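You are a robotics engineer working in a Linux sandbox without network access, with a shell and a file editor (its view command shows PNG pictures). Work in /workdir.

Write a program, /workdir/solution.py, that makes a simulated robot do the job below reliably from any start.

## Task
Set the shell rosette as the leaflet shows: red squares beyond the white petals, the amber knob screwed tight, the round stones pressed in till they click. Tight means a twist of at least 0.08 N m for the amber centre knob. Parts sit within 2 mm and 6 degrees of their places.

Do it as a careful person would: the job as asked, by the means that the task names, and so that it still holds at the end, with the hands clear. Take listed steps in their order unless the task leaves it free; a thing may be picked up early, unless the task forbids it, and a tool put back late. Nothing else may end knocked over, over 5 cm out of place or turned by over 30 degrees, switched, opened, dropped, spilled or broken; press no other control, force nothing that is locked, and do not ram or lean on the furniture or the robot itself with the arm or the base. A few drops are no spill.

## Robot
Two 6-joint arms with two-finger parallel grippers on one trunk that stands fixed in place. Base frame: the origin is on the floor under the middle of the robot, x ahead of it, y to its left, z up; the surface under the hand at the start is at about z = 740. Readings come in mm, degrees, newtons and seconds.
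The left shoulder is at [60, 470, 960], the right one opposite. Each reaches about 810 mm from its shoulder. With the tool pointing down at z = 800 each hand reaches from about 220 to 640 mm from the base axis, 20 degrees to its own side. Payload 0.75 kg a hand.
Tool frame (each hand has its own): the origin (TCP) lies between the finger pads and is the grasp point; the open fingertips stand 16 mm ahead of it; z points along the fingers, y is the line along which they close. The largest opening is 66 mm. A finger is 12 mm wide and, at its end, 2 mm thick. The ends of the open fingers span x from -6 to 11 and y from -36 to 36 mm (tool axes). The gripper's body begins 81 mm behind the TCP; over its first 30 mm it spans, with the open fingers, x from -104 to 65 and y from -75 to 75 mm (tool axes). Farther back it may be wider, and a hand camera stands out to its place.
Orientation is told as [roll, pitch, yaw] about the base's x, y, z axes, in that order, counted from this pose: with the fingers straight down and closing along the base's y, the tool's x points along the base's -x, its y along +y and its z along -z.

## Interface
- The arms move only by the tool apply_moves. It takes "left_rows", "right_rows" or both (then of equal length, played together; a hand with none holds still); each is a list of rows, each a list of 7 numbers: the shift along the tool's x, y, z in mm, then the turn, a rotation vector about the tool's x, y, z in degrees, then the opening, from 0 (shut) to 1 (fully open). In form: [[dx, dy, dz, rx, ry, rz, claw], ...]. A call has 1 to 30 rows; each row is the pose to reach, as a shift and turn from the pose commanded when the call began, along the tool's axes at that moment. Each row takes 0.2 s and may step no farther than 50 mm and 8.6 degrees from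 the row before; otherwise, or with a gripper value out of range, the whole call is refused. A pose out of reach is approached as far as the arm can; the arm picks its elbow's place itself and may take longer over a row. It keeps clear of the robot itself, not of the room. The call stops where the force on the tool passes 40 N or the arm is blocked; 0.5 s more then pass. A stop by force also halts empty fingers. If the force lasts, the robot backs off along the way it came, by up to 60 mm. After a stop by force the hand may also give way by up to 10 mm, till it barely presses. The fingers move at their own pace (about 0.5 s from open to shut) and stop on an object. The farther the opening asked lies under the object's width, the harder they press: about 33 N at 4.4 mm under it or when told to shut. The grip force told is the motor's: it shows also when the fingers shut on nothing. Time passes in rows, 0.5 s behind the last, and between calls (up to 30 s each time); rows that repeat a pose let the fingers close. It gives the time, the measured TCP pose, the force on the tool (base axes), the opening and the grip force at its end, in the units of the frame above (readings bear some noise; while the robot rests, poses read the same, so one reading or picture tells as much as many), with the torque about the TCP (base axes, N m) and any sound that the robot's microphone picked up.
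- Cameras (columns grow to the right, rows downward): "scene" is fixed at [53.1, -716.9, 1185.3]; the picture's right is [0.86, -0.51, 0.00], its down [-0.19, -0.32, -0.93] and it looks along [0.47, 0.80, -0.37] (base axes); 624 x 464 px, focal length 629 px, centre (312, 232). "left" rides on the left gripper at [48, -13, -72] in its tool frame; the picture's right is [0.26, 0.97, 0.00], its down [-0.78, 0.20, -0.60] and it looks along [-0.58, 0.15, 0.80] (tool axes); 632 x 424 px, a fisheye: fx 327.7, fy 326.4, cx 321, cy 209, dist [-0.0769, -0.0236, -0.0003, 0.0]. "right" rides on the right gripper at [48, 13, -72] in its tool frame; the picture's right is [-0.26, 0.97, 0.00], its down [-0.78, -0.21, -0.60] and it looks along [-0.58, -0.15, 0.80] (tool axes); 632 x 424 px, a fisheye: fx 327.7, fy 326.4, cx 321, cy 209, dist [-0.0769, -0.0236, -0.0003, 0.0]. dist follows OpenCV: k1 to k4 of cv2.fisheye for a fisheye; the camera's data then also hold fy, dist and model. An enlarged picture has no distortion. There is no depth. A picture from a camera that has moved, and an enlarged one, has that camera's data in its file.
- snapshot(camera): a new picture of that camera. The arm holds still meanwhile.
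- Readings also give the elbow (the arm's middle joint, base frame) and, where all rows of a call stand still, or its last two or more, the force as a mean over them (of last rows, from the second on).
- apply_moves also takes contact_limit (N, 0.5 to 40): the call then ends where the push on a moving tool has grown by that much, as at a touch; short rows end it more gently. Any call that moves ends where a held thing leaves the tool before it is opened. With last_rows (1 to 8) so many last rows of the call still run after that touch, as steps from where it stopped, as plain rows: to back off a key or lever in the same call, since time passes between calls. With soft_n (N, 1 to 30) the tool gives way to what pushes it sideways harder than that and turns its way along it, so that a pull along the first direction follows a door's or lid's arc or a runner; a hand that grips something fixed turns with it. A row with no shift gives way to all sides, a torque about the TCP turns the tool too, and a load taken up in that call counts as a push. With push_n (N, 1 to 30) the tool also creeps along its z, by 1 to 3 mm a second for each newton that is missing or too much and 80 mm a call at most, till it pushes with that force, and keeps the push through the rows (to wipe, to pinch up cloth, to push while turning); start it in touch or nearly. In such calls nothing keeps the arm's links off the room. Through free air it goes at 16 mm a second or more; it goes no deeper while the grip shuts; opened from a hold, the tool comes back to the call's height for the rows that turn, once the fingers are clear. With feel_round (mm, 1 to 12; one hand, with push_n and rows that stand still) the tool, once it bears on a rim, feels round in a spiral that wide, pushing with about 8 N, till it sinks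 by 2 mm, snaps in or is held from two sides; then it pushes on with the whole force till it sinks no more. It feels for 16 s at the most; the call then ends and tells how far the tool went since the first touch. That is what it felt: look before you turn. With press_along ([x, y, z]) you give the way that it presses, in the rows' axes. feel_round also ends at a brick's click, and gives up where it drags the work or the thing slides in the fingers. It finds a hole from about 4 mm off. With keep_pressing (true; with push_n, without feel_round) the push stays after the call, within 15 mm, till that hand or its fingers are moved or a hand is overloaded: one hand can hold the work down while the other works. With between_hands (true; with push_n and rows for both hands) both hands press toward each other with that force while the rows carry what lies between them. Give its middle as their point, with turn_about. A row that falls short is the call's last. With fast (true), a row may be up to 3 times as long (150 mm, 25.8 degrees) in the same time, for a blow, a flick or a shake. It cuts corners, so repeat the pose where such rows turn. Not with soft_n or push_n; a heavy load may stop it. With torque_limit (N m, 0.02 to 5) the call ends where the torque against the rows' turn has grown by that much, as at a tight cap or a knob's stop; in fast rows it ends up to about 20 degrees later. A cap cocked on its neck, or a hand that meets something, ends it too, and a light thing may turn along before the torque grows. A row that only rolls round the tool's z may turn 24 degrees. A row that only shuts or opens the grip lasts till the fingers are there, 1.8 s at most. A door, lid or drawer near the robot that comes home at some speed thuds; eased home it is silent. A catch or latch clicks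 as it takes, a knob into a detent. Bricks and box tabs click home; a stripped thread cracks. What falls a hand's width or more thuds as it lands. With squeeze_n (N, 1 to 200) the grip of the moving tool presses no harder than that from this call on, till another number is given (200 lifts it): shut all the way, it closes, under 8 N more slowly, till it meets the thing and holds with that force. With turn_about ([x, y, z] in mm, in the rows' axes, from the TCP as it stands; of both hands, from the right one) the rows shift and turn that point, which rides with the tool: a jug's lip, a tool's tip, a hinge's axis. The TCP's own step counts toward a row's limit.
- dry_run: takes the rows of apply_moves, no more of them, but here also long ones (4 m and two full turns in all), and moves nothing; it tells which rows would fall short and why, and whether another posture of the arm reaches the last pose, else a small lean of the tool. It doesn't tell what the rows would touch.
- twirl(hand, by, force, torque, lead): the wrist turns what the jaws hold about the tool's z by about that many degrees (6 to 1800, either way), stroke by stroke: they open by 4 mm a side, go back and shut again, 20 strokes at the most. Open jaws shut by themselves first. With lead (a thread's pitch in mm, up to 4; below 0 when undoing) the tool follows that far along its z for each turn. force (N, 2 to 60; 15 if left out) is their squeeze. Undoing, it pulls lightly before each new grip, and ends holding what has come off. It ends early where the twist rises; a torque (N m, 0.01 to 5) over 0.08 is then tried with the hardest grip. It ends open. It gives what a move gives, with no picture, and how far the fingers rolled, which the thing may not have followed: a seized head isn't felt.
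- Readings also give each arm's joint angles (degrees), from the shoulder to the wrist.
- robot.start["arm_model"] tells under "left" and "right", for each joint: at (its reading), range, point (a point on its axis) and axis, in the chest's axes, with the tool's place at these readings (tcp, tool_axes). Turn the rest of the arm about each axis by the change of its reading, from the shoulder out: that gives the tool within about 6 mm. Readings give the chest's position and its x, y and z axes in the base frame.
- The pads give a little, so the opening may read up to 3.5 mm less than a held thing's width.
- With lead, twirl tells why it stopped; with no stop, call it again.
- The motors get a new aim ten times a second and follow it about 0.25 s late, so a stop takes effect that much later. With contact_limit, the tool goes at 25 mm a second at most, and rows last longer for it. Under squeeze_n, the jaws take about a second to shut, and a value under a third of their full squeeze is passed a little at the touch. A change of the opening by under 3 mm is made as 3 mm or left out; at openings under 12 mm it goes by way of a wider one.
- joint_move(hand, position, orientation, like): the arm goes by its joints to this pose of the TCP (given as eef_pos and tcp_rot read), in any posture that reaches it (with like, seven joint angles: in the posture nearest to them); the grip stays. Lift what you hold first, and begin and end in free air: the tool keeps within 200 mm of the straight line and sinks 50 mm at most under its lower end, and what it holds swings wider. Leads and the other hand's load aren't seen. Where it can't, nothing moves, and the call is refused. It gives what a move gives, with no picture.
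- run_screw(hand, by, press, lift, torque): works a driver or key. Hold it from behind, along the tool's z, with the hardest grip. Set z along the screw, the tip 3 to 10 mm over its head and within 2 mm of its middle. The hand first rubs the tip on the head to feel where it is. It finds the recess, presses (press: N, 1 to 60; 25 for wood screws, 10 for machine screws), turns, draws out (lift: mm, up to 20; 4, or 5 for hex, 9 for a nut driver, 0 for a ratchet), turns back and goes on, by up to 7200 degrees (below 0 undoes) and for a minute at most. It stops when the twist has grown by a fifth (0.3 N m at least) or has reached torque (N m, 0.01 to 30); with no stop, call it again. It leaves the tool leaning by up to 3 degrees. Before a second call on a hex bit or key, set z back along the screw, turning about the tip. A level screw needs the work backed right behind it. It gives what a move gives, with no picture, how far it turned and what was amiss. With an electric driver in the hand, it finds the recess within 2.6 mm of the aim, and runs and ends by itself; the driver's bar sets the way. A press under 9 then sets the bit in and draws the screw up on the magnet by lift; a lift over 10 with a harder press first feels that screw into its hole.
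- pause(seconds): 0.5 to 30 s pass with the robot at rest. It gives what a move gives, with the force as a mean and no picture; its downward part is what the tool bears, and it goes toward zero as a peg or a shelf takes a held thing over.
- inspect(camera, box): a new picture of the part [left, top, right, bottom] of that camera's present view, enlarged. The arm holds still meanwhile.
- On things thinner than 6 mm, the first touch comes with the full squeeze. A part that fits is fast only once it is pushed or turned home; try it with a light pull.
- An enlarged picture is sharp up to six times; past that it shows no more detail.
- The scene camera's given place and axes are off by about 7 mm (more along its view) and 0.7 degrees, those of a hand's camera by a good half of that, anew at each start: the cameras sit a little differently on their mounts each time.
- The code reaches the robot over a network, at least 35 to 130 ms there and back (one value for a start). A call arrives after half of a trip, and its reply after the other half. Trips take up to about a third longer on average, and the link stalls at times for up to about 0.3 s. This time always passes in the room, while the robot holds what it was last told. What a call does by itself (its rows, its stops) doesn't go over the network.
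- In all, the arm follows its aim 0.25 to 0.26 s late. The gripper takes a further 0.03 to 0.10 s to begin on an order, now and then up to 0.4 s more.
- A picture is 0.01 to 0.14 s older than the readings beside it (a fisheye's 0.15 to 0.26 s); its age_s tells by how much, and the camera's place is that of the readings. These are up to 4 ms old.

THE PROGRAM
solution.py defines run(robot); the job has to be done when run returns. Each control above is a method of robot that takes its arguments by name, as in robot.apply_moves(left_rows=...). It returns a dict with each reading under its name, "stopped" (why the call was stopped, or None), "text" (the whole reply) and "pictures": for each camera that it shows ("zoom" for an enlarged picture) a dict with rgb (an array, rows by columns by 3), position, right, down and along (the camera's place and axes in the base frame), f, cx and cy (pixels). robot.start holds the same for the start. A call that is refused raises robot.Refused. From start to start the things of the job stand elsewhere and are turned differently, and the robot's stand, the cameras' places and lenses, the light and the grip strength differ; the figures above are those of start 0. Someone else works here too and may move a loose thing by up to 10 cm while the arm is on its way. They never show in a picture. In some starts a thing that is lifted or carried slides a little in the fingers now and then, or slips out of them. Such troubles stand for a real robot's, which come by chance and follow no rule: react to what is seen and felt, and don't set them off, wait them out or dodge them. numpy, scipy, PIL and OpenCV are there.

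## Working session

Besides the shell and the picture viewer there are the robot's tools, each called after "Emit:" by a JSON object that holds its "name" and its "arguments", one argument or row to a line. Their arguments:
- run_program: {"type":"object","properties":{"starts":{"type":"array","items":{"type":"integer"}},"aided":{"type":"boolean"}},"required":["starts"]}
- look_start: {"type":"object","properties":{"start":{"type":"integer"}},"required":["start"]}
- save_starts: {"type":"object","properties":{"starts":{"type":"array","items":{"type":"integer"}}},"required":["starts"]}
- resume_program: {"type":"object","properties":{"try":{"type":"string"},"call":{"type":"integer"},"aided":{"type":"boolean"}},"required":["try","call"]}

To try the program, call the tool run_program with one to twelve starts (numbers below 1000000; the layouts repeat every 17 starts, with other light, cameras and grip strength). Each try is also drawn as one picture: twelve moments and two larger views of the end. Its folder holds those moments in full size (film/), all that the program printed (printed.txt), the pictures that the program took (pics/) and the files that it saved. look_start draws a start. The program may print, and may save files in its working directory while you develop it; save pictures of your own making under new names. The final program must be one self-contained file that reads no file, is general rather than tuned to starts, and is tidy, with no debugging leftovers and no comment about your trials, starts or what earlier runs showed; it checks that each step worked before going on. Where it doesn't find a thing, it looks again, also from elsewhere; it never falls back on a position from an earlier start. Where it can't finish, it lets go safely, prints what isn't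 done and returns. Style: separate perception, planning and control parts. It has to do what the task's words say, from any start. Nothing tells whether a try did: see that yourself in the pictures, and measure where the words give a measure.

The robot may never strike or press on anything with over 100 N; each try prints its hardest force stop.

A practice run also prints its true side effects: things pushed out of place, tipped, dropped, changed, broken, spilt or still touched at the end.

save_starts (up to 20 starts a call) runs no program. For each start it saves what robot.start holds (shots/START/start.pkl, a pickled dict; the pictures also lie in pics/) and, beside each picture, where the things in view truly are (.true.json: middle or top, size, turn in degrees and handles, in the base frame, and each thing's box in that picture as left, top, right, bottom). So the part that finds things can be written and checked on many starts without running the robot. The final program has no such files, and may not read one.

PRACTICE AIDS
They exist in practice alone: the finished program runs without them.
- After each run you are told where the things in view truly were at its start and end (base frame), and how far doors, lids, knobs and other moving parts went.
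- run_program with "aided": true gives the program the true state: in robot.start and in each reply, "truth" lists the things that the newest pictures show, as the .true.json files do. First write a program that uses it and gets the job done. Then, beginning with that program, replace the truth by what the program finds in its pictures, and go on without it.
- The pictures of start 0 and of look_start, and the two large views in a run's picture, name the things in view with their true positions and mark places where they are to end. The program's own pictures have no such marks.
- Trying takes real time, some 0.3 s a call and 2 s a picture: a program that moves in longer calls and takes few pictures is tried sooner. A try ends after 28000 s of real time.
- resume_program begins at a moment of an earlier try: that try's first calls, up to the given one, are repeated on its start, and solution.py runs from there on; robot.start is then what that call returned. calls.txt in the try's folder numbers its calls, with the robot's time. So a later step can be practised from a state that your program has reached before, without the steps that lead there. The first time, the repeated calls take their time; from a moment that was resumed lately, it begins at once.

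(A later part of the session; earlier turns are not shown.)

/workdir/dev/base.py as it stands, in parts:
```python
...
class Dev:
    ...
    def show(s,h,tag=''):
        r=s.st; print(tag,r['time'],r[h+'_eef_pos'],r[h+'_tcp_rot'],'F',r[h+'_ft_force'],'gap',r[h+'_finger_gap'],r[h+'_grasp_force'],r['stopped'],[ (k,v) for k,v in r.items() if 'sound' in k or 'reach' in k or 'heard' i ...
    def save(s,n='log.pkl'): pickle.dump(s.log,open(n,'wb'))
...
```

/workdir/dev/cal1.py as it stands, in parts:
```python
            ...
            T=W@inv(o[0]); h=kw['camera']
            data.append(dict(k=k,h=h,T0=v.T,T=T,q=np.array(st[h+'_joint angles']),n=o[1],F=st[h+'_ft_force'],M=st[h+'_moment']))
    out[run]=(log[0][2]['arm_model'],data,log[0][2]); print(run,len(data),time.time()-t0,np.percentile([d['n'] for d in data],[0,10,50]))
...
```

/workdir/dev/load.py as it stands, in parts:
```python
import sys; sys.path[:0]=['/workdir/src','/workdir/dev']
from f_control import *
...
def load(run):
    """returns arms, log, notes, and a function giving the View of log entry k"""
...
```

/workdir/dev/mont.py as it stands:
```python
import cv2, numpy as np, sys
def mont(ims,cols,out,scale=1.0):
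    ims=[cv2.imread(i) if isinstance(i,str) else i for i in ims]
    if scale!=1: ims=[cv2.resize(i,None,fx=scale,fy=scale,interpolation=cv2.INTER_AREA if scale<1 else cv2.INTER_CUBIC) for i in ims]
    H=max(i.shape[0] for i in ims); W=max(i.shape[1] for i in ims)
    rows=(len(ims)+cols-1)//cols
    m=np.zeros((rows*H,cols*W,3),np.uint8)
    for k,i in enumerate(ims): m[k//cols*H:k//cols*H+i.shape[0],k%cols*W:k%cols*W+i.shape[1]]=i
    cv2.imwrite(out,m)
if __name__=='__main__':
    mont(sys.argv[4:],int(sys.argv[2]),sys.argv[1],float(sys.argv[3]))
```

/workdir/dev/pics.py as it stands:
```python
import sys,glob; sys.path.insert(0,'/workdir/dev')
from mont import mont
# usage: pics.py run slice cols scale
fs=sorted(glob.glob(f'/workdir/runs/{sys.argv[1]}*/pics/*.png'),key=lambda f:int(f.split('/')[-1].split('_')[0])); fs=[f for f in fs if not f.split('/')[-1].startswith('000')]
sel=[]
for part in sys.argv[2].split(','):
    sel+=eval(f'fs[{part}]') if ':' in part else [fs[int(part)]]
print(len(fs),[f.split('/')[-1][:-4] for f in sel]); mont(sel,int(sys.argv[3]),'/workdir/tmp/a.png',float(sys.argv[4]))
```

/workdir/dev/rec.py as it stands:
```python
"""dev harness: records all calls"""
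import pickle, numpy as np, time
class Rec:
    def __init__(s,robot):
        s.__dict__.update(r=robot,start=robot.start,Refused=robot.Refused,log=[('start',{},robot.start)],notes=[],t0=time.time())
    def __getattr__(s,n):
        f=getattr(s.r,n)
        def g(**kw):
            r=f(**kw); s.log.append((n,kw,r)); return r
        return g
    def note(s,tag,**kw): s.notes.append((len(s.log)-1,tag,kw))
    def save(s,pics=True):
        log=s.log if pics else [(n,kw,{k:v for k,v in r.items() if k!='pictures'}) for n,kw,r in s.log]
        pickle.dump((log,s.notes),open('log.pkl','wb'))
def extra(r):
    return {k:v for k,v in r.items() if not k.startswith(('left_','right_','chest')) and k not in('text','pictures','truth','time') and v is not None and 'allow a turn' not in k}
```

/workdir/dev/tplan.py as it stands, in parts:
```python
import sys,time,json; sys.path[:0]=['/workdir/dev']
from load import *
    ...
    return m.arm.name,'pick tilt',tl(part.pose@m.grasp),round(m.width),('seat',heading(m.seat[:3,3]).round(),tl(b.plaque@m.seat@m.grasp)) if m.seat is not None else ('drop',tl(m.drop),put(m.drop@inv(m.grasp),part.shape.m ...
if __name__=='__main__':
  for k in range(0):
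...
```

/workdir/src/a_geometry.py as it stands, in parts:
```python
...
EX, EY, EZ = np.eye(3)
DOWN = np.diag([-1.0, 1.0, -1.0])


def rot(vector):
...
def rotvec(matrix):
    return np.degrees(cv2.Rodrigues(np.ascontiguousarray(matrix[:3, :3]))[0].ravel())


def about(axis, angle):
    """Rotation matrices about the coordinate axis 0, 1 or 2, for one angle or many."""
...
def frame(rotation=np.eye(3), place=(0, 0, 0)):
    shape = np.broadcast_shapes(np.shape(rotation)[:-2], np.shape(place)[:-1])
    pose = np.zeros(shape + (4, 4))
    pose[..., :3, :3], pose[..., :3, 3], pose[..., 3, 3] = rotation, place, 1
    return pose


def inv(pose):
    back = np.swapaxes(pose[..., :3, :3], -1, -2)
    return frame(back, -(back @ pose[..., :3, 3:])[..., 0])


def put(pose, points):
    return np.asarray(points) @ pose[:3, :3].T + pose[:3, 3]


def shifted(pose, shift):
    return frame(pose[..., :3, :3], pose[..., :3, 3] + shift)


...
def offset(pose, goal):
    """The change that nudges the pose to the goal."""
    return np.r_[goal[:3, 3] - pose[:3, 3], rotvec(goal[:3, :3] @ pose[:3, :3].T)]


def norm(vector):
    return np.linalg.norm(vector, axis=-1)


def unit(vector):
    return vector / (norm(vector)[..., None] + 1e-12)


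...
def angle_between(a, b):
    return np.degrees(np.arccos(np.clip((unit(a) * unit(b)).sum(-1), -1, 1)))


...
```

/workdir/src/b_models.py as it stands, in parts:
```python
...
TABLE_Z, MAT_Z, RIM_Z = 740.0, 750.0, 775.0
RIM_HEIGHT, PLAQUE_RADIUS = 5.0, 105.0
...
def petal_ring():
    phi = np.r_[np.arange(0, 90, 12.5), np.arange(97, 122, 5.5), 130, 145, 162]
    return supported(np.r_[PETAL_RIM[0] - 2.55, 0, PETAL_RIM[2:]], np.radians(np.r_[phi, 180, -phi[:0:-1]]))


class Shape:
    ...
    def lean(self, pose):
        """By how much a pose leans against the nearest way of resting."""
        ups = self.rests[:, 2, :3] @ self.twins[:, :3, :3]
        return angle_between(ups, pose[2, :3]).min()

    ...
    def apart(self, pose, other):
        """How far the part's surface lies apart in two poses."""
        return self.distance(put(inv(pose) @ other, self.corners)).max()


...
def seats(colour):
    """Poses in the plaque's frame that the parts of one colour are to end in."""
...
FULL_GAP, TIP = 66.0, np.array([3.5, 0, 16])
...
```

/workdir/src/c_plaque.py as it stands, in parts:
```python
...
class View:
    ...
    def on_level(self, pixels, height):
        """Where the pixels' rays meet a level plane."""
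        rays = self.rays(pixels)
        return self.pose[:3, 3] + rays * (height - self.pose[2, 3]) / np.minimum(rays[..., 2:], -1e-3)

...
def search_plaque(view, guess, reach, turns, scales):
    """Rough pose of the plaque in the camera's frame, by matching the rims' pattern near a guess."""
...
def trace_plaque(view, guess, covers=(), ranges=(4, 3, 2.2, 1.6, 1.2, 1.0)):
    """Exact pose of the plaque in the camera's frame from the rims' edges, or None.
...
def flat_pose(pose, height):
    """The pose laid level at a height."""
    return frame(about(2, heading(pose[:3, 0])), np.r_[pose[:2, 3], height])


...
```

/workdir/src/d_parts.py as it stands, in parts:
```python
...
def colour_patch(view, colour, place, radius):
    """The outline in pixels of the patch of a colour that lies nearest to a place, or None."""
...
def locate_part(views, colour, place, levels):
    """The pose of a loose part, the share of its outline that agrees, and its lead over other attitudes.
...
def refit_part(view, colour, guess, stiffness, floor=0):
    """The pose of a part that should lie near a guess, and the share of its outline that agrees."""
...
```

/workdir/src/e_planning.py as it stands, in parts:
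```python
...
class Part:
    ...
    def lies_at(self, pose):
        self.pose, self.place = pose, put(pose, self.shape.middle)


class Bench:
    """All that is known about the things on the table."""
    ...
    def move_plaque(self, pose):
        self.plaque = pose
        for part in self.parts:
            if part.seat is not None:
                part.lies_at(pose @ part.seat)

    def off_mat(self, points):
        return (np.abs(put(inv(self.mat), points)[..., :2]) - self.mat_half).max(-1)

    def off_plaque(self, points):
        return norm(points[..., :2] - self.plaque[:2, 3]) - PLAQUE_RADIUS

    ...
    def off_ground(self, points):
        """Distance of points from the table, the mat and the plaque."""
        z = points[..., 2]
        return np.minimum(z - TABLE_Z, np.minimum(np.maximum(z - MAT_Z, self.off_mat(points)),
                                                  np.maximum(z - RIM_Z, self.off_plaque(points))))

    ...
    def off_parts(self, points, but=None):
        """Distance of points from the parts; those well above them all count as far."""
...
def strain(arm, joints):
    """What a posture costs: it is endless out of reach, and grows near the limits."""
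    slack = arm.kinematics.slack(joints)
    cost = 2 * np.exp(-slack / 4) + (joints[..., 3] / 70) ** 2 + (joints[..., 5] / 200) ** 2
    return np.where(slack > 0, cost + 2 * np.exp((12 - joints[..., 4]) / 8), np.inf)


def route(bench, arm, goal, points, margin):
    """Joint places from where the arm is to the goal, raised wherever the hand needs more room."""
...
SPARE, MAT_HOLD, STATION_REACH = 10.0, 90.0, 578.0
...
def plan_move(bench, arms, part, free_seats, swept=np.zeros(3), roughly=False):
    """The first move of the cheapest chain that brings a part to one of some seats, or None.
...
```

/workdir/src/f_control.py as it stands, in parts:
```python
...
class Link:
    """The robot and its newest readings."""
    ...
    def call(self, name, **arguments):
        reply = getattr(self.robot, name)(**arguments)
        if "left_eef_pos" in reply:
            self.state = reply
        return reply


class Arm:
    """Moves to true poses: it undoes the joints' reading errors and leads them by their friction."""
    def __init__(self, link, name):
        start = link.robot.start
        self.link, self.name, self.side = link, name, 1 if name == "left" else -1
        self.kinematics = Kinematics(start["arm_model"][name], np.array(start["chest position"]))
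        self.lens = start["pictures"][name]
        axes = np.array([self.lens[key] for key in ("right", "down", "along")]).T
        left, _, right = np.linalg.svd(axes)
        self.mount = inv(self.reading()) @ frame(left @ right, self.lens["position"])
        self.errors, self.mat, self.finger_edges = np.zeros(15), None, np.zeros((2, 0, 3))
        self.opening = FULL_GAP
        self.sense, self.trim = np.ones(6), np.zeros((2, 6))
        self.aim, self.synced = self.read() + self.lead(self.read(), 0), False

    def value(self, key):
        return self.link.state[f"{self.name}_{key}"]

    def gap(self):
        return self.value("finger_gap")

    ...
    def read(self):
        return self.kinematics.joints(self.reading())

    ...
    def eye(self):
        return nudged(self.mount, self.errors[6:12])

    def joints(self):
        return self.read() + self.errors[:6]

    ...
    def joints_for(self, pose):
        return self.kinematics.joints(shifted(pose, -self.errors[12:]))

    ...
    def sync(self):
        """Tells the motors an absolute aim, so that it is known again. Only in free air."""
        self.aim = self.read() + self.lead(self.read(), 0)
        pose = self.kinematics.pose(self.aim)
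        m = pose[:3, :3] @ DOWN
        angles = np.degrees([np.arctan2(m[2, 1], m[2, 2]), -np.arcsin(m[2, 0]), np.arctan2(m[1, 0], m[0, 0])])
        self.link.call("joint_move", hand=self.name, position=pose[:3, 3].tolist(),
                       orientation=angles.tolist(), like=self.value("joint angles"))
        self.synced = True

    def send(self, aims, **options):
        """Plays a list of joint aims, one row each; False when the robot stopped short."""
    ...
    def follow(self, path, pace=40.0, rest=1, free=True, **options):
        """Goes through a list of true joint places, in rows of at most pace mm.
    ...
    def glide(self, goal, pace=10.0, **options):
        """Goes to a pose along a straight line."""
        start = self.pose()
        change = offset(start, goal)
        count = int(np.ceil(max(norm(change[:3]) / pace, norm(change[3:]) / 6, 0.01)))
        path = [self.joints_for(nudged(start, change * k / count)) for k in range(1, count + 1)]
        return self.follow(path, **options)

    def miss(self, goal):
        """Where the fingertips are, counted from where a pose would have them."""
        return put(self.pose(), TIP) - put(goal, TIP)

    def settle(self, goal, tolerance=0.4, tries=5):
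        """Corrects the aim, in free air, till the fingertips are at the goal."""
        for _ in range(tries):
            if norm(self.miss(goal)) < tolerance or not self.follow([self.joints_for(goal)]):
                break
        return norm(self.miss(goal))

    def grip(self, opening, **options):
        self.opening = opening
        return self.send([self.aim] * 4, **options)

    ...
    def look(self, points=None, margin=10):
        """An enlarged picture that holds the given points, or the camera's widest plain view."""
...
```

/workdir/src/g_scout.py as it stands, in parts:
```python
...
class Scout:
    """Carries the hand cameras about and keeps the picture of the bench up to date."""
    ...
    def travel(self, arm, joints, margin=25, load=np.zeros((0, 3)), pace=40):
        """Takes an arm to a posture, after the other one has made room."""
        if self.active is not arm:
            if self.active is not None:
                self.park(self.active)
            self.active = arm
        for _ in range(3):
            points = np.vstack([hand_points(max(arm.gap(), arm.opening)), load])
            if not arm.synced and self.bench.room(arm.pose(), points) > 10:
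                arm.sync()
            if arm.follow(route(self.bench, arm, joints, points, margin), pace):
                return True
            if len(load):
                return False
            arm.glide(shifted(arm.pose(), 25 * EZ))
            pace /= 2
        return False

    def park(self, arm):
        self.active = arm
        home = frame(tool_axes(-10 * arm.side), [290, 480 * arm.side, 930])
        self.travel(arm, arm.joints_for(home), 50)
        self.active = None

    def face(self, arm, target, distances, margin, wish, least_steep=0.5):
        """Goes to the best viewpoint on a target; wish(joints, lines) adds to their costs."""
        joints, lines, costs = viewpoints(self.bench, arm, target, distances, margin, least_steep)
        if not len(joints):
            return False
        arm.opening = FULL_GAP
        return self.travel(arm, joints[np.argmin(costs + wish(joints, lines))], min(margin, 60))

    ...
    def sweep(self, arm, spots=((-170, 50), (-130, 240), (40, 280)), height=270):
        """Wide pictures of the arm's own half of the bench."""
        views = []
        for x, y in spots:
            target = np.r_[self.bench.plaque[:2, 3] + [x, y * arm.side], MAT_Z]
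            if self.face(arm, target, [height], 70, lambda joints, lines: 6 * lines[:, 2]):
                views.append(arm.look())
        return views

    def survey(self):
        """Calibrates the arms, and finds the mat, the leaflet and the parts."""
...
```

```bash
cd /workdir; sed -i 's/np.arange(0, 90, 12.5), np.arange(97, 122, 5.5), 130, 145, 162/np.arange(0, 91, 11.25), np.arange(96.5, 123, 6.5), 132, 146, 162/' src/b_models.py
python3 - <<'E'
s=open('src/g_scout.py').read()
s=s.replace('''            if arm.follow(route(self.bench, arm, joints, points, margin), pace):''','''            if arm.follow(route(self.bench, arm, joints, points, margin), pace):''')
s+='''
    def covers(self, view, held=None):
        """The bodies, in a camera's frame, that stand over the rims: set parts, and a held one."""
        bodies = [put(part.pose, part.shape.corners) for part in self.bench.parts if part.seat is not None]
        bodies = [np.c_[body[:, :2], np.maximum(body[:, 2], RIM_Z)] for body in bodies]
        return [put(inv(view.pose), body) for body in bodies + ([] if held is None else [held])]

    def trace_rims(self, view, held=None):
        """The plaque's pose as one picture has it, or None; the bench is brought up to date."""
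        guess = inv(view.pose) @ self.bench.plaque
        local = trace_plaque(view, guess, self.covers(view, held))
        if local is None:
            guess = search_plaque(view, guess, 16, range(-12, 13, 3), (1,))
            local = None if guess is None else trace_plaque(view, guess, self.covers(view, held))
        if local is None or angle_between((view.pose @ local)[:3, 2], EZ) > 4:
            return None
        self.bench.move_plaque(flat_pose(view.pose @ local, RIM_Z))
        return view.pose @ local

    def nearest_arm(self, place):
        return min(self.arms, key=lambda arm: norm(place - arm.kinematics.shoulder) - 60 * (arm is self.active))

    def measure(self, part):
        """Finds out from close by how a loose part lies; False if it isn't to be seen there."""
        bench, arm = self.bench, self.nearest_arm(part.place)
        part.pose, views, used = None, [], []

        def wish(joints, lines):
            slant = np.abs(angle_between(lines, -EZ) - 38) / 6
            novelty = np.min([angle_between(lines, line) for line in used] or [90], 0)
            before = np.array([part.place - share * lines for share in (25, 45, 70)])
            clear = np.minimum(bench.off_ground(before), bench.off_parts(before, part)).min(0)
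            return slant - np.minimum(novelty, 60) / 12 + 3 * (clear < 8)

        for _ in range(4):
            if not self.face(arm, part.place, [135, 170], 14, wish):
                break
            views.insert(0, arm.look(part.place + CUBE * (part.shape.radius + 4), 4))
            used.append(unit(part.place - views[0].pose[:3, 3]))
            patch = colour_patch(views[0], part.colour, part.place, 35)
            if patch is None:
                views = []
                if len(used) > 1:
                    break
                continue
            pose, share, lead = locate_part(views[:3], part.colour, part.place, bench.levels(part.place))
            if share < 0.45:
                part.place = views[0].on_level(patch.mean(0), part.place[2])
                views = views[:int(share > 0.3)]
                continue
            part.place = put(pose, part.shape.middle)
            if len(views) > 2 or lead > 0.12 and (len(views) > 1 or part.shape.lean(pose) < 4):
                part.lies_at(pose)
                return True
        return False
'''
open('src/g_scout.py','w').write(s)
s=open('src/e_planning.py').read()
s=s.replace('''    def off_mat(self''','''    def levels(self, place):
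        """The heights that a part near this place may rest on."""
        edge = self.off_mat(place)
        return [MAT_Z] * int(edge < 20) + [TABLE_Z] * int(edge > -20) + [RIM_Z - RIM_HEIGHT] * int(self.off_plaque(place) < 10)

    def off_mat(self''')
open('src/e_planning.py','w').write(s)
s=open('src/a_geometry.py').read()
s=s.replace("DOWN = np.diag([-1.0, 1.0, -1.0])\n","DOWN = np.diag([-1.0, 1.0, -1.0])\nCUBE = np.array(list(itertools.product((-1, 1), repeat=3)))\n")
open('src/a_geometry.py','w').write(s)
E
cat > src/h_hands.py <<'E'
from g_scout import *
# ======================================================================================
# Handling: picking, putting down, seating, screwing, pressing and dragging
# ======================================================================================


class Setback(Exception):
    """A step didn't work out; the bench has to be looked at again."""


class Hands:
    """Carries out single moves, and checks each of them."""

    HOVER = 24.0

    def __init__(self, scout):
        self.scout, self.bench = scout, scout.bench

    def hover(self, arm, tool, load=np.zeros((0, 3))):
        """Goes to a place just above a tool pose."""
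        if not self.scout.travel(arm, arm.joints_for(shifted(tool, self.HOVER * EZ)), 16, load):
            raise Setback("the arm was stopped on its way")

    def pick(self, part, move):
        arm = move.arm
        arm.opening = FULL_GAP
        self.hover(arm, part.pose @ move.grasp)
        view = arm.look(part.place + CUBE * part.shape.radius, 4)
        pose, share = refit_part(view, part.colour, part.pose, np.diag([0.02, 0.02, 0.3, 4, 4, 0.02]))
        trace("pick refit", offset(part.pose, pose), share)
        if share < 0.4 or part.shape.apart(part.pose, pose) > 6:
            raise Setback("a part isn't where it was seen")
        if part.shape.folds > 4:
            pose = frame(part.pose[:3, :3], pose[:3, 3])
        part.lies_at(pose)
        tool = pose @ move.grasp
        arm.grip(min(move.width + SPARE, FULL_GAP))
        arm.glide(shifted(tool, 10 * EZ))
        trace("above", arm.miss(shifted(tool, 10 * EZ)))
        arm.settle(shifted(tool, 10 * EZ), 1.0)
        arm.glide(tool, 4)
        trace("at", arm.miss(tool))
        arm.settle(tool, 0.6, 2)
        trace("settled", arm.miss(tool))
        arm.grip(0)
        trace("shut", arm.gap(), move.width, arm.value("grasp_force"), arm.miss(tool))
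        move.grasp, part.held = inv(pose) @ arm.pose(), True
        arm.glide(shifted(tool, self.HOVER * EZ), 6)
        trace("lifted", arm.gap())

    def look_at_load(self, part, move, points=np.zeros((0, 3))):
        """A picture of the held part; its place in the fingers is brought up to date."""
        arm = move.arm
        guess = arm.pose() @ inv(move.grasp)
        view = arm.look(np.vstack([put(guess, part.shape.corners), points]), 12)
        axes = np.kron(np.eye(2), view.tool[:3, :3])
        pose, share = refit_part(view, part.colour, guess, axes @ np.diag([0.02, 0.5, 0.15, 2, 0.02, 1]) @ axes.T)
        if part.shape.folds > 4:
            pose = pose @ frame(about(2, rotvec(inv(pose) @ guess)[2]))
        trace("in hand", axes.T @ offset(guess, pose), share)
        move.grasp = inv(pose) @ view.tool
        return view, pose, share

    def put_down(self, part, move):
        arm = move.arm
        self.hover(arm, move.drop, put(inv(move.grasp), part.shape.corners[::5]))
        self.look_at_load(part, move)
        lowest = put(move.drop @ inv(move.grasp), part.shape.corners)[:, 2].min()
        tool = shifted(move.drop, (MAT_Z + 0.3 - lowest) * EZ)
        arm.glide(tool, 5, free=False)
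        trace("down", arm.miss(tool))
        self.let_go(part, move, SPARE)

    def let_go(self, part, move, spare):
        arm = move.arm
        part.lies_at(arm.pose() @ inv(move.grasp))
        arm.grip(min(move.width + spare, FULL_GAP))
        part.held = False
        arm.glide(shifted(arm.pose(), self.HOVER * EZ), 6)

    def aim_at_seat(self, part, move):
        """Hovers with the part over its seat; gives the tool's pose for having it in there."""
        arm, bench = move.arm, self.bench
        self.hover(arm, bench.plaque @ move.seat @ move.grasp, put(inv(move.grasp), part.shape.corners[::5]))
        view, pose, share = self.look_at_load(part, move, put(bench.plaque @ move.seat, CUBE * [42, 42, 0]))
        before = bench.plaque
        plaque = self.scout.trace_rims(view, put(pose, part.shape.corners))
        if plaque is None:
            raise Setback("the plaque isn't where it was seen")
        trace("plaque", offset(before, plaque))
        return frame((bench.plaque @ move.seat)[:3, :3], (plaque @ move.seat)[:3, 3]) @ move.grasp

    def insert(self, part, move, clear=7.0):
        arm = move.arm
        tool = self.aim_at_seat(part, move)
        arm.glide(shifted(tool, clear * EZ), 6)
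        trace("over", arm.miss(shifted(tool, clear * EZ)))
        arm.settle(shifted(tool, clear * EZ))
        trace("settled", arm.miss(shifted(tool, clear * EZ)))
        arm.glide(shifted(tool, -1 * EZ), 1.5, free=False)
        trace("inserted", arm.miss(tool), arm.value("ft_force"))
        return tool

    def check_seat(self, arm, part, seat):
        """How far a part is off its seat, from a picture taken where the arm is."""
        view = arm.look(put(self.bench.plaque @ seat, CUBE * [42, 42, 8]), 4)
        plaque = self.scout.trace_rims(view, put(self.bench.plaque @ seat, part.shape.corners))
        if plaque is None:
            raise Setback("the plaque isn't where it was seen")
        goal = plaque @ seat
        pose, share = refit_part(view, part.colour, goal, np.diag([0.3, 0.3, 0.1, 0.05, 0.05, 0.05]), goal[2, 3] + 6.5)
        trace("seat", offset(goal, pose), share, part.shape.apart(goal, pose))
E
cat > dev/harness.py <<'E'
"""dev harness: tracing, checkpoints and resuming"""
import sys,builtins,os,copy; sys.path[:0]=['/workdir/src','/workdir/dev']
from rec import *
np.set_printoptions(precision=1,suppress=True,linewidth=170)
CUR={}
def fmt(x):
    if isinstance(x,(float,np.floating)): return f'{x:.2f}'
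    if isinstance(x,(list,np.ndarray)):
        try: return '['+' '.join(f'{v:.1f}' for v in np.ravel(x))+']'
        except Exception: return str(x)
    return str(x)
def trace(*a):
    r=CUR.get('robot'); line=f"{r.base+len(r.log)-1:4d} "+' '.join(fmt(x) for x in a)
    with open('trace.txt','a') as f: f.write(line+'\n')
    r.note('trace',line=line)
builtins.trace=trace
def wrap(robot,base=0):
    r=Rec(robot); r.base=base; CUR['robot']=r; return r
def checkpoint(scout,**more):
    r=CUR['robot']; n=r.base+len(r.log)-1
    arms=[{k:v for k,v in a.__dict__.items() if k not in('link','kinematics','lens')} for a in scout.arms]
    b={k:v for k,v in scout.bench.__dict__.items() if k!='parts'}; parts=[{k:v for k,v in p.__dict__.items() if k!='shape'} for p in scout.bench.parts]
    st={k:v for k,v in scout.arms[0].link.state.items() if k!='pictures'}
    pickle.dump(dict(n=n,arms=arms,bench=b,parts=parts,active=scout.arms.index(scout.active) if scout.active else None,state=st,start=CUR.get('start',r.start),more=more),open(f'ck_{n}.pkl','wb'))
    trace('checkpoint')
def restore(robot,path,M):
    """M: namespace with Link, Arm, Bench, Scout, Part"""
    c=pickle.load(open(path,'rb')); r=wrap(robot,c['n']); r.start=CUR['start']=c['start']; r.log[0]=('start',{},c['start'])
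    link=M['Link'](r); arms=[M['Arm'](link,h) for h in ('left','right')]; bench=M['Bench'](); S=M['Scout'](arms,bench)
    link.state=robot.start if 'left_eef_pos' in robot.start else c['state']
    for a,d in zip(arms,c['arms']): a.__dict__.update(d)
    bench.__dict__.update(c['bench'])
    for d in c['parts']: p=M['Part'](d['colour'],d['place']); p.__dict__.update(d); bench.parts.append(p)
    S.active=None if c['active'] is None else arms[c['active']]
    print('resumed; drift',np.abs(np.array(link.state['left_eef_pos']+link.state['right_eef_pos'])-np.array(c['state']['left_eef_pos']+c['state']['right_eef_pos'])).max())
    r.note('cal',errors=[a.errors for a in arms],mat=[a.mat for a in arms],plaque=bench.plaque)
    return r,S,c['more']
E
cat > solution.py <<'E'
import sys; sys.path[:0]=['/workdir/src','/workdir/dev']
from harness import *
from h_hands import *
def run(robot):
  robot=wrap(robot)
  try:
    link=Link(robot); arms=[Arm(link,h) for h in ('left','right')]; bench=Bench(); S=Scout(arms,bench); H=Hands(S)
    print('misfit',S.survey(),len(bench.parts)); robot.note('cal',errors=[a.errors for a in arms],mat=[a.mat for a in arms],plaque=bench.plaque)
    for colour in ('white','pink','teal','white','pink'):
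        checkpoint(S)
        part=min((p for p in bench.parts if p.colour==colour and p.seat is None),key=lambda p:norm(p.place-[400,300,0]))
        free=[s for s in seats(colour) if not any(p.seat is not None and norm(p.seat[:3,3]-s[:3,3])<5 for p in bench.parts)]
        trace('====',colour,S.measure(part),part.place)
        if part.pose is None: continue
        m=plan_move(bench,arms,part,free); trace('plan',m and (m.arm.name,m.seat is not None))
        if m is None or m.seat is None: continue
        H.pick(part,m); H.insert(part,m); checkpoint(S,grasp=m.grasp,seat=m.seat,k=bench.parts.index(part)); H.let_go(part,m,6); H.check_seat(m.arm,part,m.seat); part.seat=m.seat
    checkpoint(S); S.park(S.active); print(time.time()-robot.t0)
  finally: robot.save()
E
```

```text
(no output)
```

Emit:
{"name": "run_program", "arguments": {
  "starts": [5],
  "aided": true
}}

```text
start 5: the program ran to its end; ended at 454 s after 236 calls; force stops 0; side effects: none; picture: runs/011_start5/film.png
truly, at the start (base frame, mm): round plaque middle [480.0, 127.0, 764.0], turned -90.0 degrees; white shell petal middle [455.0, 376.0, 757.0], turned 55.0 degrees; red square stone middle [519.0, -145.0, 757.0], turned 8.0 degrees; pink shell petal middle [359.0, 319.0, 757.0], turned -100.0 degrees; blue square stone middle [440.0, -74.0, 757.0], turned 56.0 degrees; white shell petal middle [360.0, 390.0, 757.0], turned 144.0 degrees; red square stone middle [399.0, -170.0, 757.0], turned -31.0 degrees; pink shell petal middle [552.0, 335.0, 757.0], turned -144.0 degrees; blue square stone middle [556.0, -65.0, 757.0], turned -150.0 degrees; white shell petal middle [613.0, 355.0, 747.0], turned 88.0 degrees; red square stone middle [555.0, -175.0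, 757.0], turned 123.0 degrees; pink shell petal middle [465.0, 307.0, 757.0], turned 175.0 degrees; blue square stone middle [460.0, -26.0, 757.0], turned -28.0 degrees; teal round stone middle [265.0, 299.0, 747.0], turned 27.0 degrees; teal round stone middle [267.0, 217.0, 747.0], turned 124.0 degrees; teal round stone middle [269.0, 171.0, 752.0], turned 177.0 degrees
truly, at the end (base frame, mm): round plaque middle [480.0, 127.0, 764.0], turned -90.0 degrees; white shell petal middle [459.0, 89.0, 777.0], turned -120.0 degrees; red square stone middle [519.0, -145.0, 757.0], turned 8.0 degrees; pink shell petal middle [437.0, 127.0, 777.0], turned -179.0 degrees; blue square stone middle [440.0, -74.0, 757.0], turned 56.0 degrees; white shell petal middle [458.0, 164.0, 777.0], turned 119.0 degrees; red square stone middle [399.0, -170.0, 757.0], turned -31.0 degrees; pink shell petal middle [552.0, 335.0, 757.0], turned -144.0 degrees; blue square stone middle [556.0, -65.0, 757.0], turned -150.0 degrees; white shell petal middle [613.0, 355.0, 747.0], turned 88.0 degrees; red square stone middle [555.0, -175.0, 757.0], turned 123.0 degrees; pink shell petal middle [501.0, 165.0, 777.0], turned 59.0 degrees; blue square stone middle [460.0, -26.0, 757.0], turned -28.0 degrees; teal round stone middle [414.0, 165.0, 779.0], turned -14.0 degrees; teal round stone middle [267.0, 217.0, 747.0], turned 124.0 degrees; teal round stone middle [269.0, 171.0, 751.0], turned 177.0 degrees
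misfit 0.03318960527081067 19
260.29311513900757
```

```bash
cd /workdir; cat runs/011_start5/trace.txt; head -c 600 runs/011_start5/calls.txt; tail -3 runs/011_start5/calls.txt; python3 dev/pics.py 011_start5 -21: 7 0.42
```

```text
  91 checkpoint
  95 ==== white True [453.1 374.9 757.2]
  95 plan ('left', True)
  97 pick refit [0.2 -0.4 0.6 -0.0 -0.0 -0.3] 0.93
  99 above [3.0 -0.4 1.5]
 103 at [0.9 0.5 3.2]
 105 settled [-0.3 -0.5 -1.0]
 106 shut 20.70 22.40 33.10 [-2.0 -0.3 -0.5]
 107 lifted 20.70
 110 in hand [-0.2 1.3 -0.6 0.1 0.1 0.1] 0.91
 110 plaque [0.1 -0.4 0.1 -0.1 -0.1 -0.1]
 111 over [0.0 -0.3 -0.4]
 116 settled [-0.1 0.1 -1.2]
 117 inserted [0.0 0.6 2.3] [-7.3 6.9 2.3]
 117 checkpoint
 120 seat [0.1 -0.0 0.9 0.1 0.1 -0.6] 0.72 0.96
 120 checkpoint
 127 ==== pink True [356.2 316.6 757.0]
 127 plan ('left', True)
 130 pick refit [0.4 -1.2 0.7 -0.0 -0.0 -0.1] 0.91
 132 above [-2.8 1.4 -1.1]
 138 at [-1.0 0.1 1.2]
 140 settled [1.4 0.3 1.3]
 141 shut 20.70 22.40 33.20 [1.8 -0.3 1.7]
 142 lifted 20.70
 144 in hand [-0.2 -1.6 -0.2 -0.0 -0.5 -0.1] 0.64
 144 plaque [0.1 0.0 0.1 0.0 0.0 -0.1]
 145 over [-2.1 -0.3 -1.6]
 150 settled [1.4 0.1 0.2]
 151 inserted [-0.5 0.6 0.6] [-1.3 0.1 5.9]
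 151 checkpoint
 154 seat [-0.3 0.3 0.8 -0.0 0.4 -0.0] 0.72 0.97
 154 checkpoint
 156 ==== teal True [261.8 297.2 746.9]
 156 plan ('left', True)
 158 pick refit [0.1 -0.2 0.4 0.0 0.0 0.2] 0.97
 160 above [1.3 -1.9 1.8]
 163 at [1.1 -0.4 -0.1]
 165 settled [-1.4 -0.6 -0.6]
 166 shut 19.50 20.90 33.40 [-2.7 -0.0 -0.0]
 167 lifted 19.50
 169 in hand [1.3 -0.2 -0.5 -0.0 0.9 0.0] 0.91
 169 plaque [0.1 -0.1 0.4 -0.1 -0.1 -0.1]
 170 over [0.2 0.7 1.1]
 175 settled [-1.4 0.4 -2.1]
 176 inserted [-0.4 0.2 1.3] [-9.2 7.5 7.9]
 176 checkpoint
 179 seat [0.2 -0.1 0.9 0.0 0.3 0.0] 0.78 0.87
 179 checkpoint
 181 ==== white True [356.5 388.4 757.1]
 181 plan ('left', True)
 183 pick refit [-0.1 0.1 0.8 -0.0 0.0 -0.4] 0.91
 185 above [-1.0 0.8 1.3]
 191 at [2.1 -1.1 1.0]
 193 settled [-1.5 1.6 -1.4]
 194 shut 20.70 22.40 33.00 [-1.8 1.3 -1.3]
 195 lifted 20.70
 197 in hand [0.3 -0.1 0.1 0.0 0.7 -0.0] 0.94
 197 plaque [-0.0 0.0 0.2 0.1 -0.0 -0.1]
 198 over [-0.1 -1.0 0.9]
 203 settled [-0.1 0.3 1.3]
 204 inserted [0.4 -0.2 3.8] [-10.3 7.0 10.1]
 204 checkpoint
 207 seat [0.1 0.0 1.2 0.2 -0.1 -0.6] 0.64 1.24
 207 checkpoint
 212 ==== pink True [461.7 305.0 757.3]
 212 plan ('left', True)
 215 pick refit [-0.5 -0.0 0.6 -0.0 0.0 -0.3] 0.93
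 217 above [-0.1 -0.9 -0.4]
 218 at [0.5 -0.2 -0.8]
 220 settled [-0.3 1.2 0.3]
 221 shut 20.70 22.40 33.20 [-0.1 1.1 0.5]
 222 lifted 20.70
 224 in hand [0.1 0.6 -0.4 -0.0 2.3 0.3] 0.63
 224 plaque [-0.6 0.1 -0.1 0.0 -0.1 -0.1]
 225 over [0.3 0.6 -1.7]
 230 settled [-0.5 0.6 -0.8]
 231 inserted [0.2 1.3 2.3] [-4.6 4.5 4.3]
 231 checkpoint
 234 seat [0.0 0.2 0.8 0.6 -1.0 -1.8] 0.49 0.98
 234 checkpoint
1 0.8 s joint_move
2 6.7 s apply_moves
3 7.5 s joint_move
4 14.2 s apply_moves
5 15.4 s apply_moves
6 20.7 s apply_moves
7 23.9 s apply_moves
8 24.0 s inspect
9 24.4 s inspect
10 25.0 s inspect
11 30.4 s apply_moves
12 35.3 s apply_moves
13 39.7 s apply_moves
14 39.9 s inspect
15 40.3 s inspect
16 47.1 s apply_moves
17 48.0 s apply_moves
18 48.1 s inspect
19 52.9 s apply_moves
20 53.0 s inspect
21 59.5 s apply_moves
22 61.9 s apply_moves
23 62.1 s inspect
24 66.1 s apply_moves
25 66.2 s inspect
26 71.2 s apply_moves
27 71.3 s inspect
28 76.4 s apply_moves
29 76.5 s inspect
30 80.1 s apply_move234 444.8 s inspect
235 451.6 s apply_moves
236 454.4 s apply_moves
60 ['138_zoom', '149_zoom', '151_zoom', '154_zoom', '157_zoom', '160_zoom', '175_zoom', '186_zoom', '188_zoom', '190_zoom', '202_zoom', '213_zoom', '215_zoom', '217_zoom', '232_zoom', '243_zoom', '245_zoom', '248_zoom', '252_zoom', '261_zoom', '272_zoom']
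```

View /workdir/tmp/a.png

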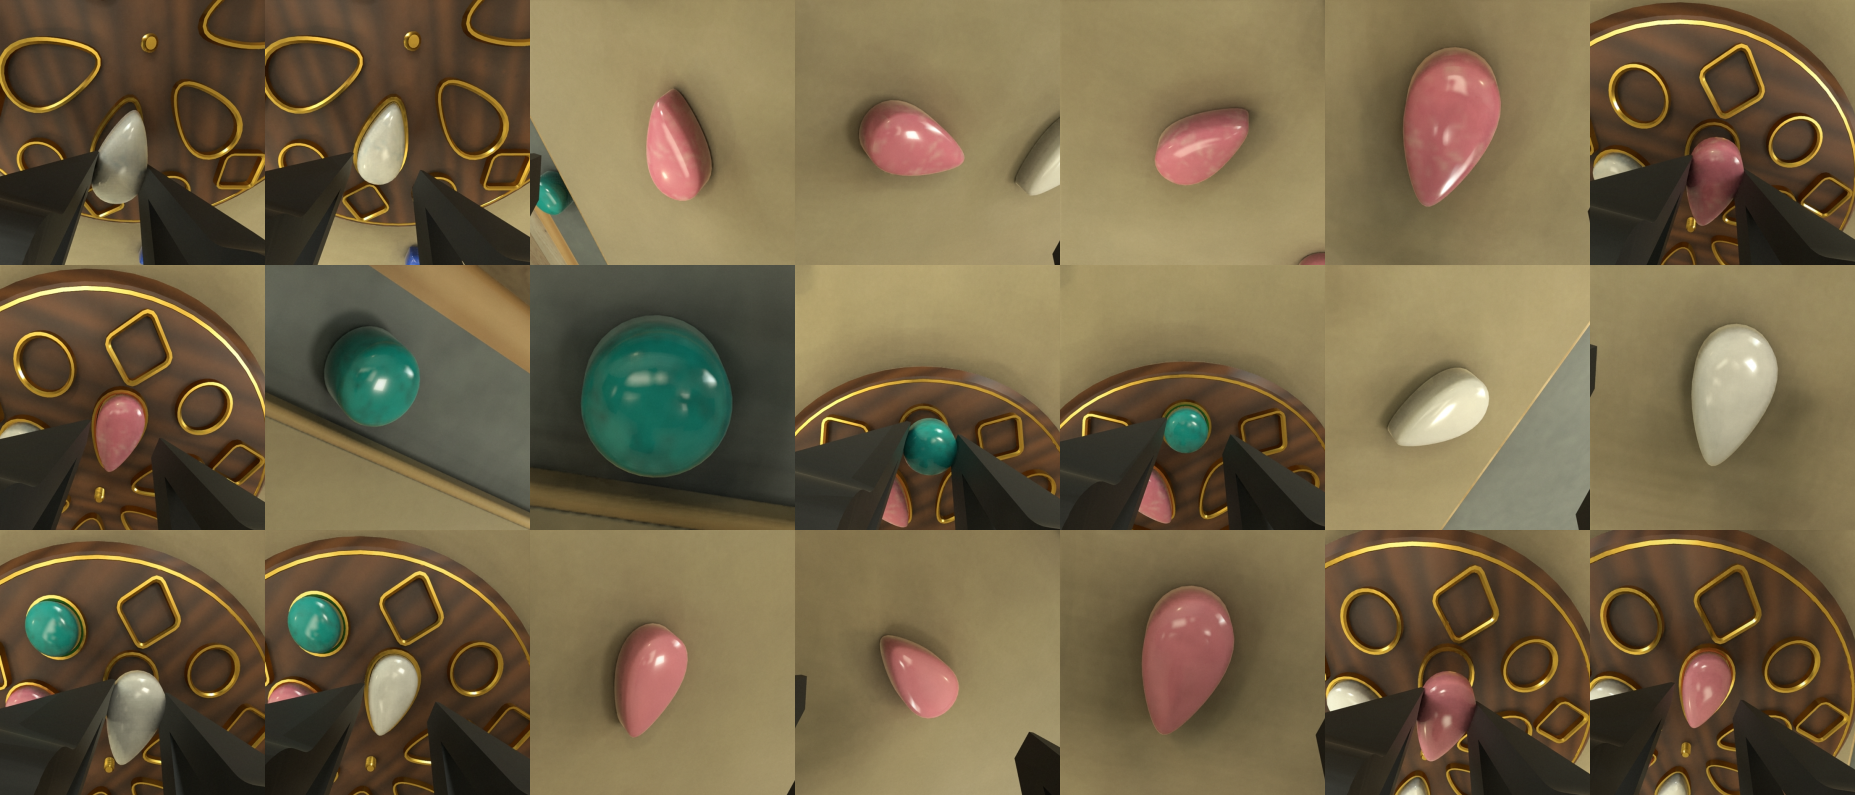

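```bash
cd /workdir; cat > dev/tjoint.py <<'E'
import sys; sys.path[:0]=['/workdir/dev']
from load import *
def replay(run,h):
    arms,log,notes,view=load(run); a=arms[h]; K=a.kinematics; aim=None; out={}
    for k,(n,kw,r) in enumerate(log):
        if 'left_eef_pos' not in r: continue
        a.link.state=r
        if n=='joint_move' and kw['hand']==h:
            ro,p,y=kw['orientation']; aim=frame(about(2,y)@about(1,p)@about(0,ro)@DOWN,kw['position'])
        elif n=='apply_moves' and h+'_rows' in kw and aim is not None:
            row=np.array(kw[h+'_rows'][-1]); aim=aim@frame(rot(row[3:6]),row[:3])
        if aim is not None: out[k]=(K.joints(aim),a.read(),r['time'],len(kw.get(h+'_rows',[])),np.array(r[h+'_ft_force']))
    return out
if __name__=='__main__':
    o=replay(sys.argv[1],sys.argv[2]); ks=sorted(o)
    for j,k in zip(ks,ks[1:]):
        if int(sys.argv[3])<=k<=int(sys.argv[4]): f=lambda v:' '.join(f'{x:5.2f}' for x in v[:5]); print(k,o[k][3],'|',f(np.clip(o[k][0]-o[j][0],-9,9)),'|',f(np.clip(o[k][1]-o[j][1],-9,9)),'|',f(o[k][0]-o[k][1]))
E
python3 dev/tjoint.py 011_start5 left 96 153
```

```text
96 12 | -0.22  9.00 -9.00  4.38  9.00 |  0.01  9.00 -9.00  3.97  9.00 | -0.08 -0.32 -0.51  0.10 -0.10
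98 4 |  0.00  0.00  0.00  0.00  0.00 |  0.02  0.08 -0.12 -0.00  0.04 | -0.10 -0.40 -0.39  0.11 -0.15
99 3 | -0.28  1.73  0.94  0.22 -2.55 | -0.34  1.66  0.26  0.47 -2.31 | -0.04 -0.33  0.29 -0.14 -0.39
100 2 |  0.73 -0.01  0.40 -0.41 -0.02 |  0.34  0.03  0.74 -0.48 -0.38 |  0.35 -0.37 -0.05 -0.07 -0.03
101 2 | -0.68 -1.62 -0.78  0.17  0.29 | -0.25  0.02 -0.23 -0.07  0.36 | -0.09 -2.01 -0.61  0.16 -0.10
102 2 | -0.05 -0.06 -0.09  0.30  0.00 | -0.01 -0.06  0.02  0.06 -0.09 | -0.13 -2.00 -0.72  0.39 -0.01
103 4 | -0.04  2.98 -0.00  0.24 -1.38 | -0.07  0.95 -0.07  0.57 -1.06 | -0.10  0.04 -0.65  0.06 -0.34
104 2 |  0.48  0.40  0.67 -0.47 -0.31 |  0.23  0.59 -0.09 -0.44 -0.47 |  0.14 -0.14  0.10  0.03 -0.18
105 2 | -0.45 -2.03  0.16  0.13  0.32 | -0.31 -0.03  0.15  0.15  0.08 | -0.00 -2.14  0.11  0.02  0.06
106 4 |  0.00  0.00  0.00  0.00  0.00 | -0.02 -0.07  0.01 -0.01  0.50 |  0.01 -2.07  0.09  0.03 -0.43
107 6 |  0.24 -3.32 -1.11 -0.04  3.62 |  0.15 -2.97 -0.45 -0.07  3.36 |  0.10 -2.43 -0.57  0.05 -0.17
108 26 | -9.00  9.00 -9.00  0.21  9.00 | -9.00  9.00 -9.00  0.32  9.00 | -0.06 -0.18 -1.12 -0.07  0.43
109 13 | -9.00  7.66 -9.00  0.10  6.88 | -9.00  7.84 -9.00 -0.10  7.07 | -0.18 -0.36 -1.09  0.13  0.24
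111 4 | -0.17  1.13  1.98 -0.04 -2.53 | -0.26  1.31  0.48  0.16 -1.89 | -0.08 -0.55  0.40 -0.07 -0.40
112 2 |  0.28 -2.77  0.29 -0.10 -0.22 |  0.06 -0.45  0.79 -0.07 -0.58 |  0.14 -2.86 -0.09 -0.10 -0.04
113 2 |  0.04  2.58 -1.37 -0.13  0.63 |  0.00  0.37 -1.08 -0.10  0.74 |  0.17 -0.65 -0.39 -0.14 -0.15
114 2 |  0.03 -2.32  0.97 -0.04 -0.27 | -0.02 -0.11  0.56  0.04 -0.16 |  0.22 -2.86  0.02 -0.22 -0.26
115 2 |  0.05  0.00  0.02 -0.08 -0.22 |  0.01 -0.04  0.04 -0.00 -0.00 |  0.27 -2.81  0.01 -0.29 -0.48
116 2 |  0.04  2.20 -0.01 -0.08 -0.22 |  0.11 -0.02  0.37 -0.25 -0.70 |  0.20 -0.59 -0.37 -0.12  0.00
117 6 | -0.07  0.79 -0.36  0.22 -0.54 |  0.04  0.34  0.04 -0.01 -0.29 |  0.09 -0.15 -0.77  0.11 -0.25
118 4 |  0.00  0.00  0.00  0.00  0.00 |  0.01  0.10 -0.16 -0.00  0.06 |  0.08 -0.25 -0.62  0.12 -0.31
119 5 |  0.12 -4.61 -0.84 -0.19  3.08 |  0.14 -2.13 -0.64  0.19  2.60 |  0.06 -2.72 -0.82 -0.26  0.17
121 17 |  9.00 -9.00  9.00 -8.30  9.00 |  9.00 -9.00  9.00 -8.44  9.00 |  0.50 -2.28  0.21 -0.11  0.28
123 17 | -9.00 -9.00  9.00  9.00 -9.00 | -9.00 -9.00  9.00  9.00 -9.00 | -0.30 -2.16  0.40  0.37 -0.40
124 3 | -2.74 -1.11  1.89  2.85 -1.57 | -2.87 -1.03  1.78  2.95 -1.75 | -0.17 -2.24  0.50  0.28 -0.22
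126 17 |  9.00 -9.00  9.00 -9.00 -9.00 |  9.00 -9.00  9.00 -9.00 -9.00 |  0.30 -1.84  0.72 -0.59 -0.62
128 16 | -8.98  9.00 -9.00  9.00  6.60 | -8.44  9.00 -9.00  9.00  5.91 | -0.24 -0.04 -0.67  0.36  0.07
129 4 | -1.60  2.55 -2.15  2.98  1.07 | -1.67  2.47 -2.19  3.00  1.25 | -0.17  0.03 -0.64  0.33 -0.11
131 4 |  0.00  0.00  0.00  0.00  0.00 | -0.02  0.02 -0.09  0.04 -0.02 | -0.14  0.01 -0.54  0.30 -0.09
132 3 | -0.14  2.56  1.58  0.19 -3.19 | -0.32  2.43  0.90  0.62 -2.94 |  0.04  0.15  0.14 -0.14 -0.33
133 2 |  0.46  0.12 -1.35 -0.85  0.51 |  0.38  0.35 -0.62 -1.07  0.21 |  0.13 -0.09 -0.60  0.09 -0.03
134 2 | -0.26 -2.35  0.95  0.45  0.08 | -0.14 -0.37 -0.04  0.56  0.29 |  0.01 -2.07  0.39 -0.03 -0.23
135 2 | -0.03  2.11  0.07  0.04 -0.31 | -0.01  0.00  0.28 -0.02 -0.19 | -0.02  0.05  0.18  0.04 -0.34
136 2 | -0.02  0.13 -0.99  0.06 -0.01 |  0.02  0.42 -0.46 -0.00  0.04 | -0.06 -0.24 -0.35  0.11 -0.40
137 2 | -0.04 -2.11  0.78  0.07 -0.06 | -0.04 -0.29 -0.03  0.10  0.03 | -0.07 -2.06  0.46  0.07 -0.48
138 4 | -0.01  3.48  0.39 -0.03 -1.84 | -0.10  1.35  0.59  0.07 -1.73 |  0.03  0.07  0.26 -0.03 -0.59
139 2 |  0.20  0.30 -0.81 -0.19 -0.11 |  0.07  0.38  0.09 -0.01 -0.38 |  0.15 -0.01 -0.64 -0.21 -0.32
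140 2 |  0.03 -2.13 -0.29 -0.10  0.36 |  0.21 -0.36 -0.16 -0.18 -0.02 | -0.03 -1.78 -0.76 -0.13  0.06
141 4 |  0.00  0.00  0.00  0.00  0.00 |  0.06 -0.06 -0.03 -0.32 -0.07 | -0.10 -1.72 -0.73  0.19  0.12
142 5 | -0.13 -3.61 -0.51  0.18  4.57 | -0.18 -3.10 -0.75  0.05  4.41 | -0.04 -2.23 -0.50  0.32  0.28
143 20 | -9.00  9.00 -9.00 -0.80  9.00 | -9.00  9.00 -9.00 -0.45  9.00 | -0.12 -0.09 -0.49 -0.04 -0.07
145 4 |  0.30  1.82 -0.24 -0.33 -1.57 | -0.04  1.87  0.02 -0.18 -1.68 |  0.22 -0.15 -0.75 -0.18  0.04
146 2 |  0.25 -2.93 -0.25 -0.15  0.35 |  0.23 -0.68  0.02 -0.31  0.32 |  0.24 -2.40 -1.02 -0.03  0.07
147 2 |  0.02  2.88 -0.28  0.50 -0.23 |  0.04  0.86 -0.82  0.51  0.06 |  0.21 -0.38 -0.48 -0.03 -0.22
148 2 | -0.36 -2.48  0.88 -0.35 -0.26 | -0.12  0.03 -0.11 -0.16  0.09 | -0.03 -2.89  0.51 -0.21 -0.57
149 2 |  0.34 -0.26  0.40 -0.19 -0.35 |  0.09 -0.25  0.30 -0.45 -0.36 |  0.22 -2.90  0.60  0.05 -0.56
150 2 |  0.01 -0.01  0.34  0.18  0.01 |  0.10 -0.12  0.50  0.33 -0.41 |  0.13 -2.79  0.45 -0.10 -0.14
151 7 | -0.09  3.32  0.04 -0.08 -0.59 | -0.10  0.49  0.48 -0.04 -0.77 |  0.13  0.04  0.01 -0.14  0.03
152 4 |  0.00  0.00  0.00  0.00  0.00 | -0.04  0.43 -0.00 -0.09  0.01 |  0.17 -0.39  0.01 -0.05  0.02
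153 5 | -0.05 -4.75 -1.31 -0.02  3.09 | -0.02 -2.62 -0.33 -0.01  2.73 |  0.14 -2.52 -0.98 -0.06  0.38
```

```bash
cd /workdir; cat > solution.py <<'E'
import sys; sys.path[:0]=['/workdir/src','/workdir/dev']
from harness import *
from h_hands import *
def run(robot):
  robot,S,more=restore(robot,'/workdir/runs/011_start5/ck_120.pkl',globals())
  try:
    arm=S.arms[0]; arm.glide(shifted(arm.pose(),20*EZ)); q0=arm.joints(); D=[]
    def rec(tag): D.append((tag,arm.aim.copy(),arm.read(),arm.link.state['time'],np.array(arm.value('ft_force')),np.array(arm.value('joint angles'))))
    for j in (1,2,4,0):
        e=np.eye(6)[j]
        for sg in (1,-1):
            arm.follow([q0+sg*e*0.6],free=False); rec(f'{j} start')
            for k in range(14): arm.send([arm.aim+sg*e*0.07]); rec(f'{j} step {sg}')
            arm.link.call('pause',seconds=3); rec(f'{j} pause')
    for n in (1,3,10):
      for k in range(4):
        arm.follow([q0+[.5,-1.5,-1,.5,1.5,0]],free=False); rec('away')
        goal=q0-arm.errors[:6]+arm.lead(q0,np.array([-1,1,1,-1,-1,1])); arm.send(list(np.linspace(arm.aim,goal,n+1)[1:])+[goal]); rec(f'ramp {n}')
    pickle.dump(D,open('D.pkl','wb'))
  finally: robot.save()
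E
```

```text
(no output)
```

Emit:
{"name": "resume_program", "arguments": {
  "try": "011_start5",
  "call": 120,
  "aided": true
}}

```text
start 5: the program ran to its end; ended at 440 s after 153 calls; force stops 0; side effects: none; picture: runs/012_start5/film.png
truly, at the start (base frame, mm): round plaque middle [480.0, 127.0, 764.0], turned -90.0 degrees; white shell petal middle [455.0, 376.0, 757.0], turned 55.0 degrees; red square stone middle [519.0, -145.0, 757.0], turned 8.0 degrees; pink shell petal middle [359.0, 319.0, 757.0], turned -100.0 degrees; blue square stone middle [440.0, -74.0, 757.0], turned 56.0 degrees; white shell petal middle [360.0, 390.0, 757.0], turned 144.0 degrees; red square stone middle [399.0, -170.0, 757.0], turned -31.0 degrees; pink shell petal middle [552.0, 335.0, 757.0], turned -144.0 degrees; blue square stone middle [556.0, -65.0, 757.0], turned -150.0 degrees; white shell petal middle [613.0, 355.0, 747.0], turned 88.0 degrees; red square stone middle [555.0, -175.0, 757.0], turned 123.0 degrees; pink shell petal middle [465.0, 307.0, 757.0], turned 175.0 degrees; blue square stone middle [460.0, -26.0, 757.0], turned -28.0 degrees; teal round stone middle [265.0, 299.0, 747.0], turned 27.0 degrees; teal round stone middle [267.0, 217.0, 747.0], turned 124.0 degrees; teal round stone middle [269.0, 171.0, 752.0], turned 177.0 degrees
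truly, at the end (base frame, mm): round plaque middle [480.0, 127.0, 764.0], turned -90.0 degrees; white shell petal middle [459.0, 89.0, 777.0], turned -120.0 degrees; red square stone middle [519.0, -145.0, 757.0], turned 8.0 degrees; pink shell petal middle [359.0, 319.0, 757.0], turned -100.0 degrees; blue square stone middle [440.0, -74.0, 757.0], turned 56.0 degrees; white shell petal middle [360.0, 390.0, 757.0], turned 144.0 degrees; red square stone middle [399.0, -170.0, 757.0], turned -31.0 degrees; pink shell petal middle [552.0, 335.0, 757.0], turned -144.0 degrees; blue square stone middle [556.0, -65.0, 757.0], turned -150.0 degrees; white shell petal middle [613.0, 355.0, 747.0], turned 88.0 degrees; red square stone middle [555.0, -175.0, 757.0], turned 123.0 degrees; pink shell petal middle [465.0, 307.0, 757.0], turned 175.0 degrees; blue square stone middle [460.0, -26.0, 757.0], turned -28.0 degrees; teal round stone middle [265.0, 299.0, 747.0], turned 27.0 degrees; teal round stone middle [267.0, 217.0, 747.0], turned 124.0 degrees; teal round stone middle [269.0, 171.0, 752.0], turned 177.0 degrees
resumed; drift 0.30000000000001137
```

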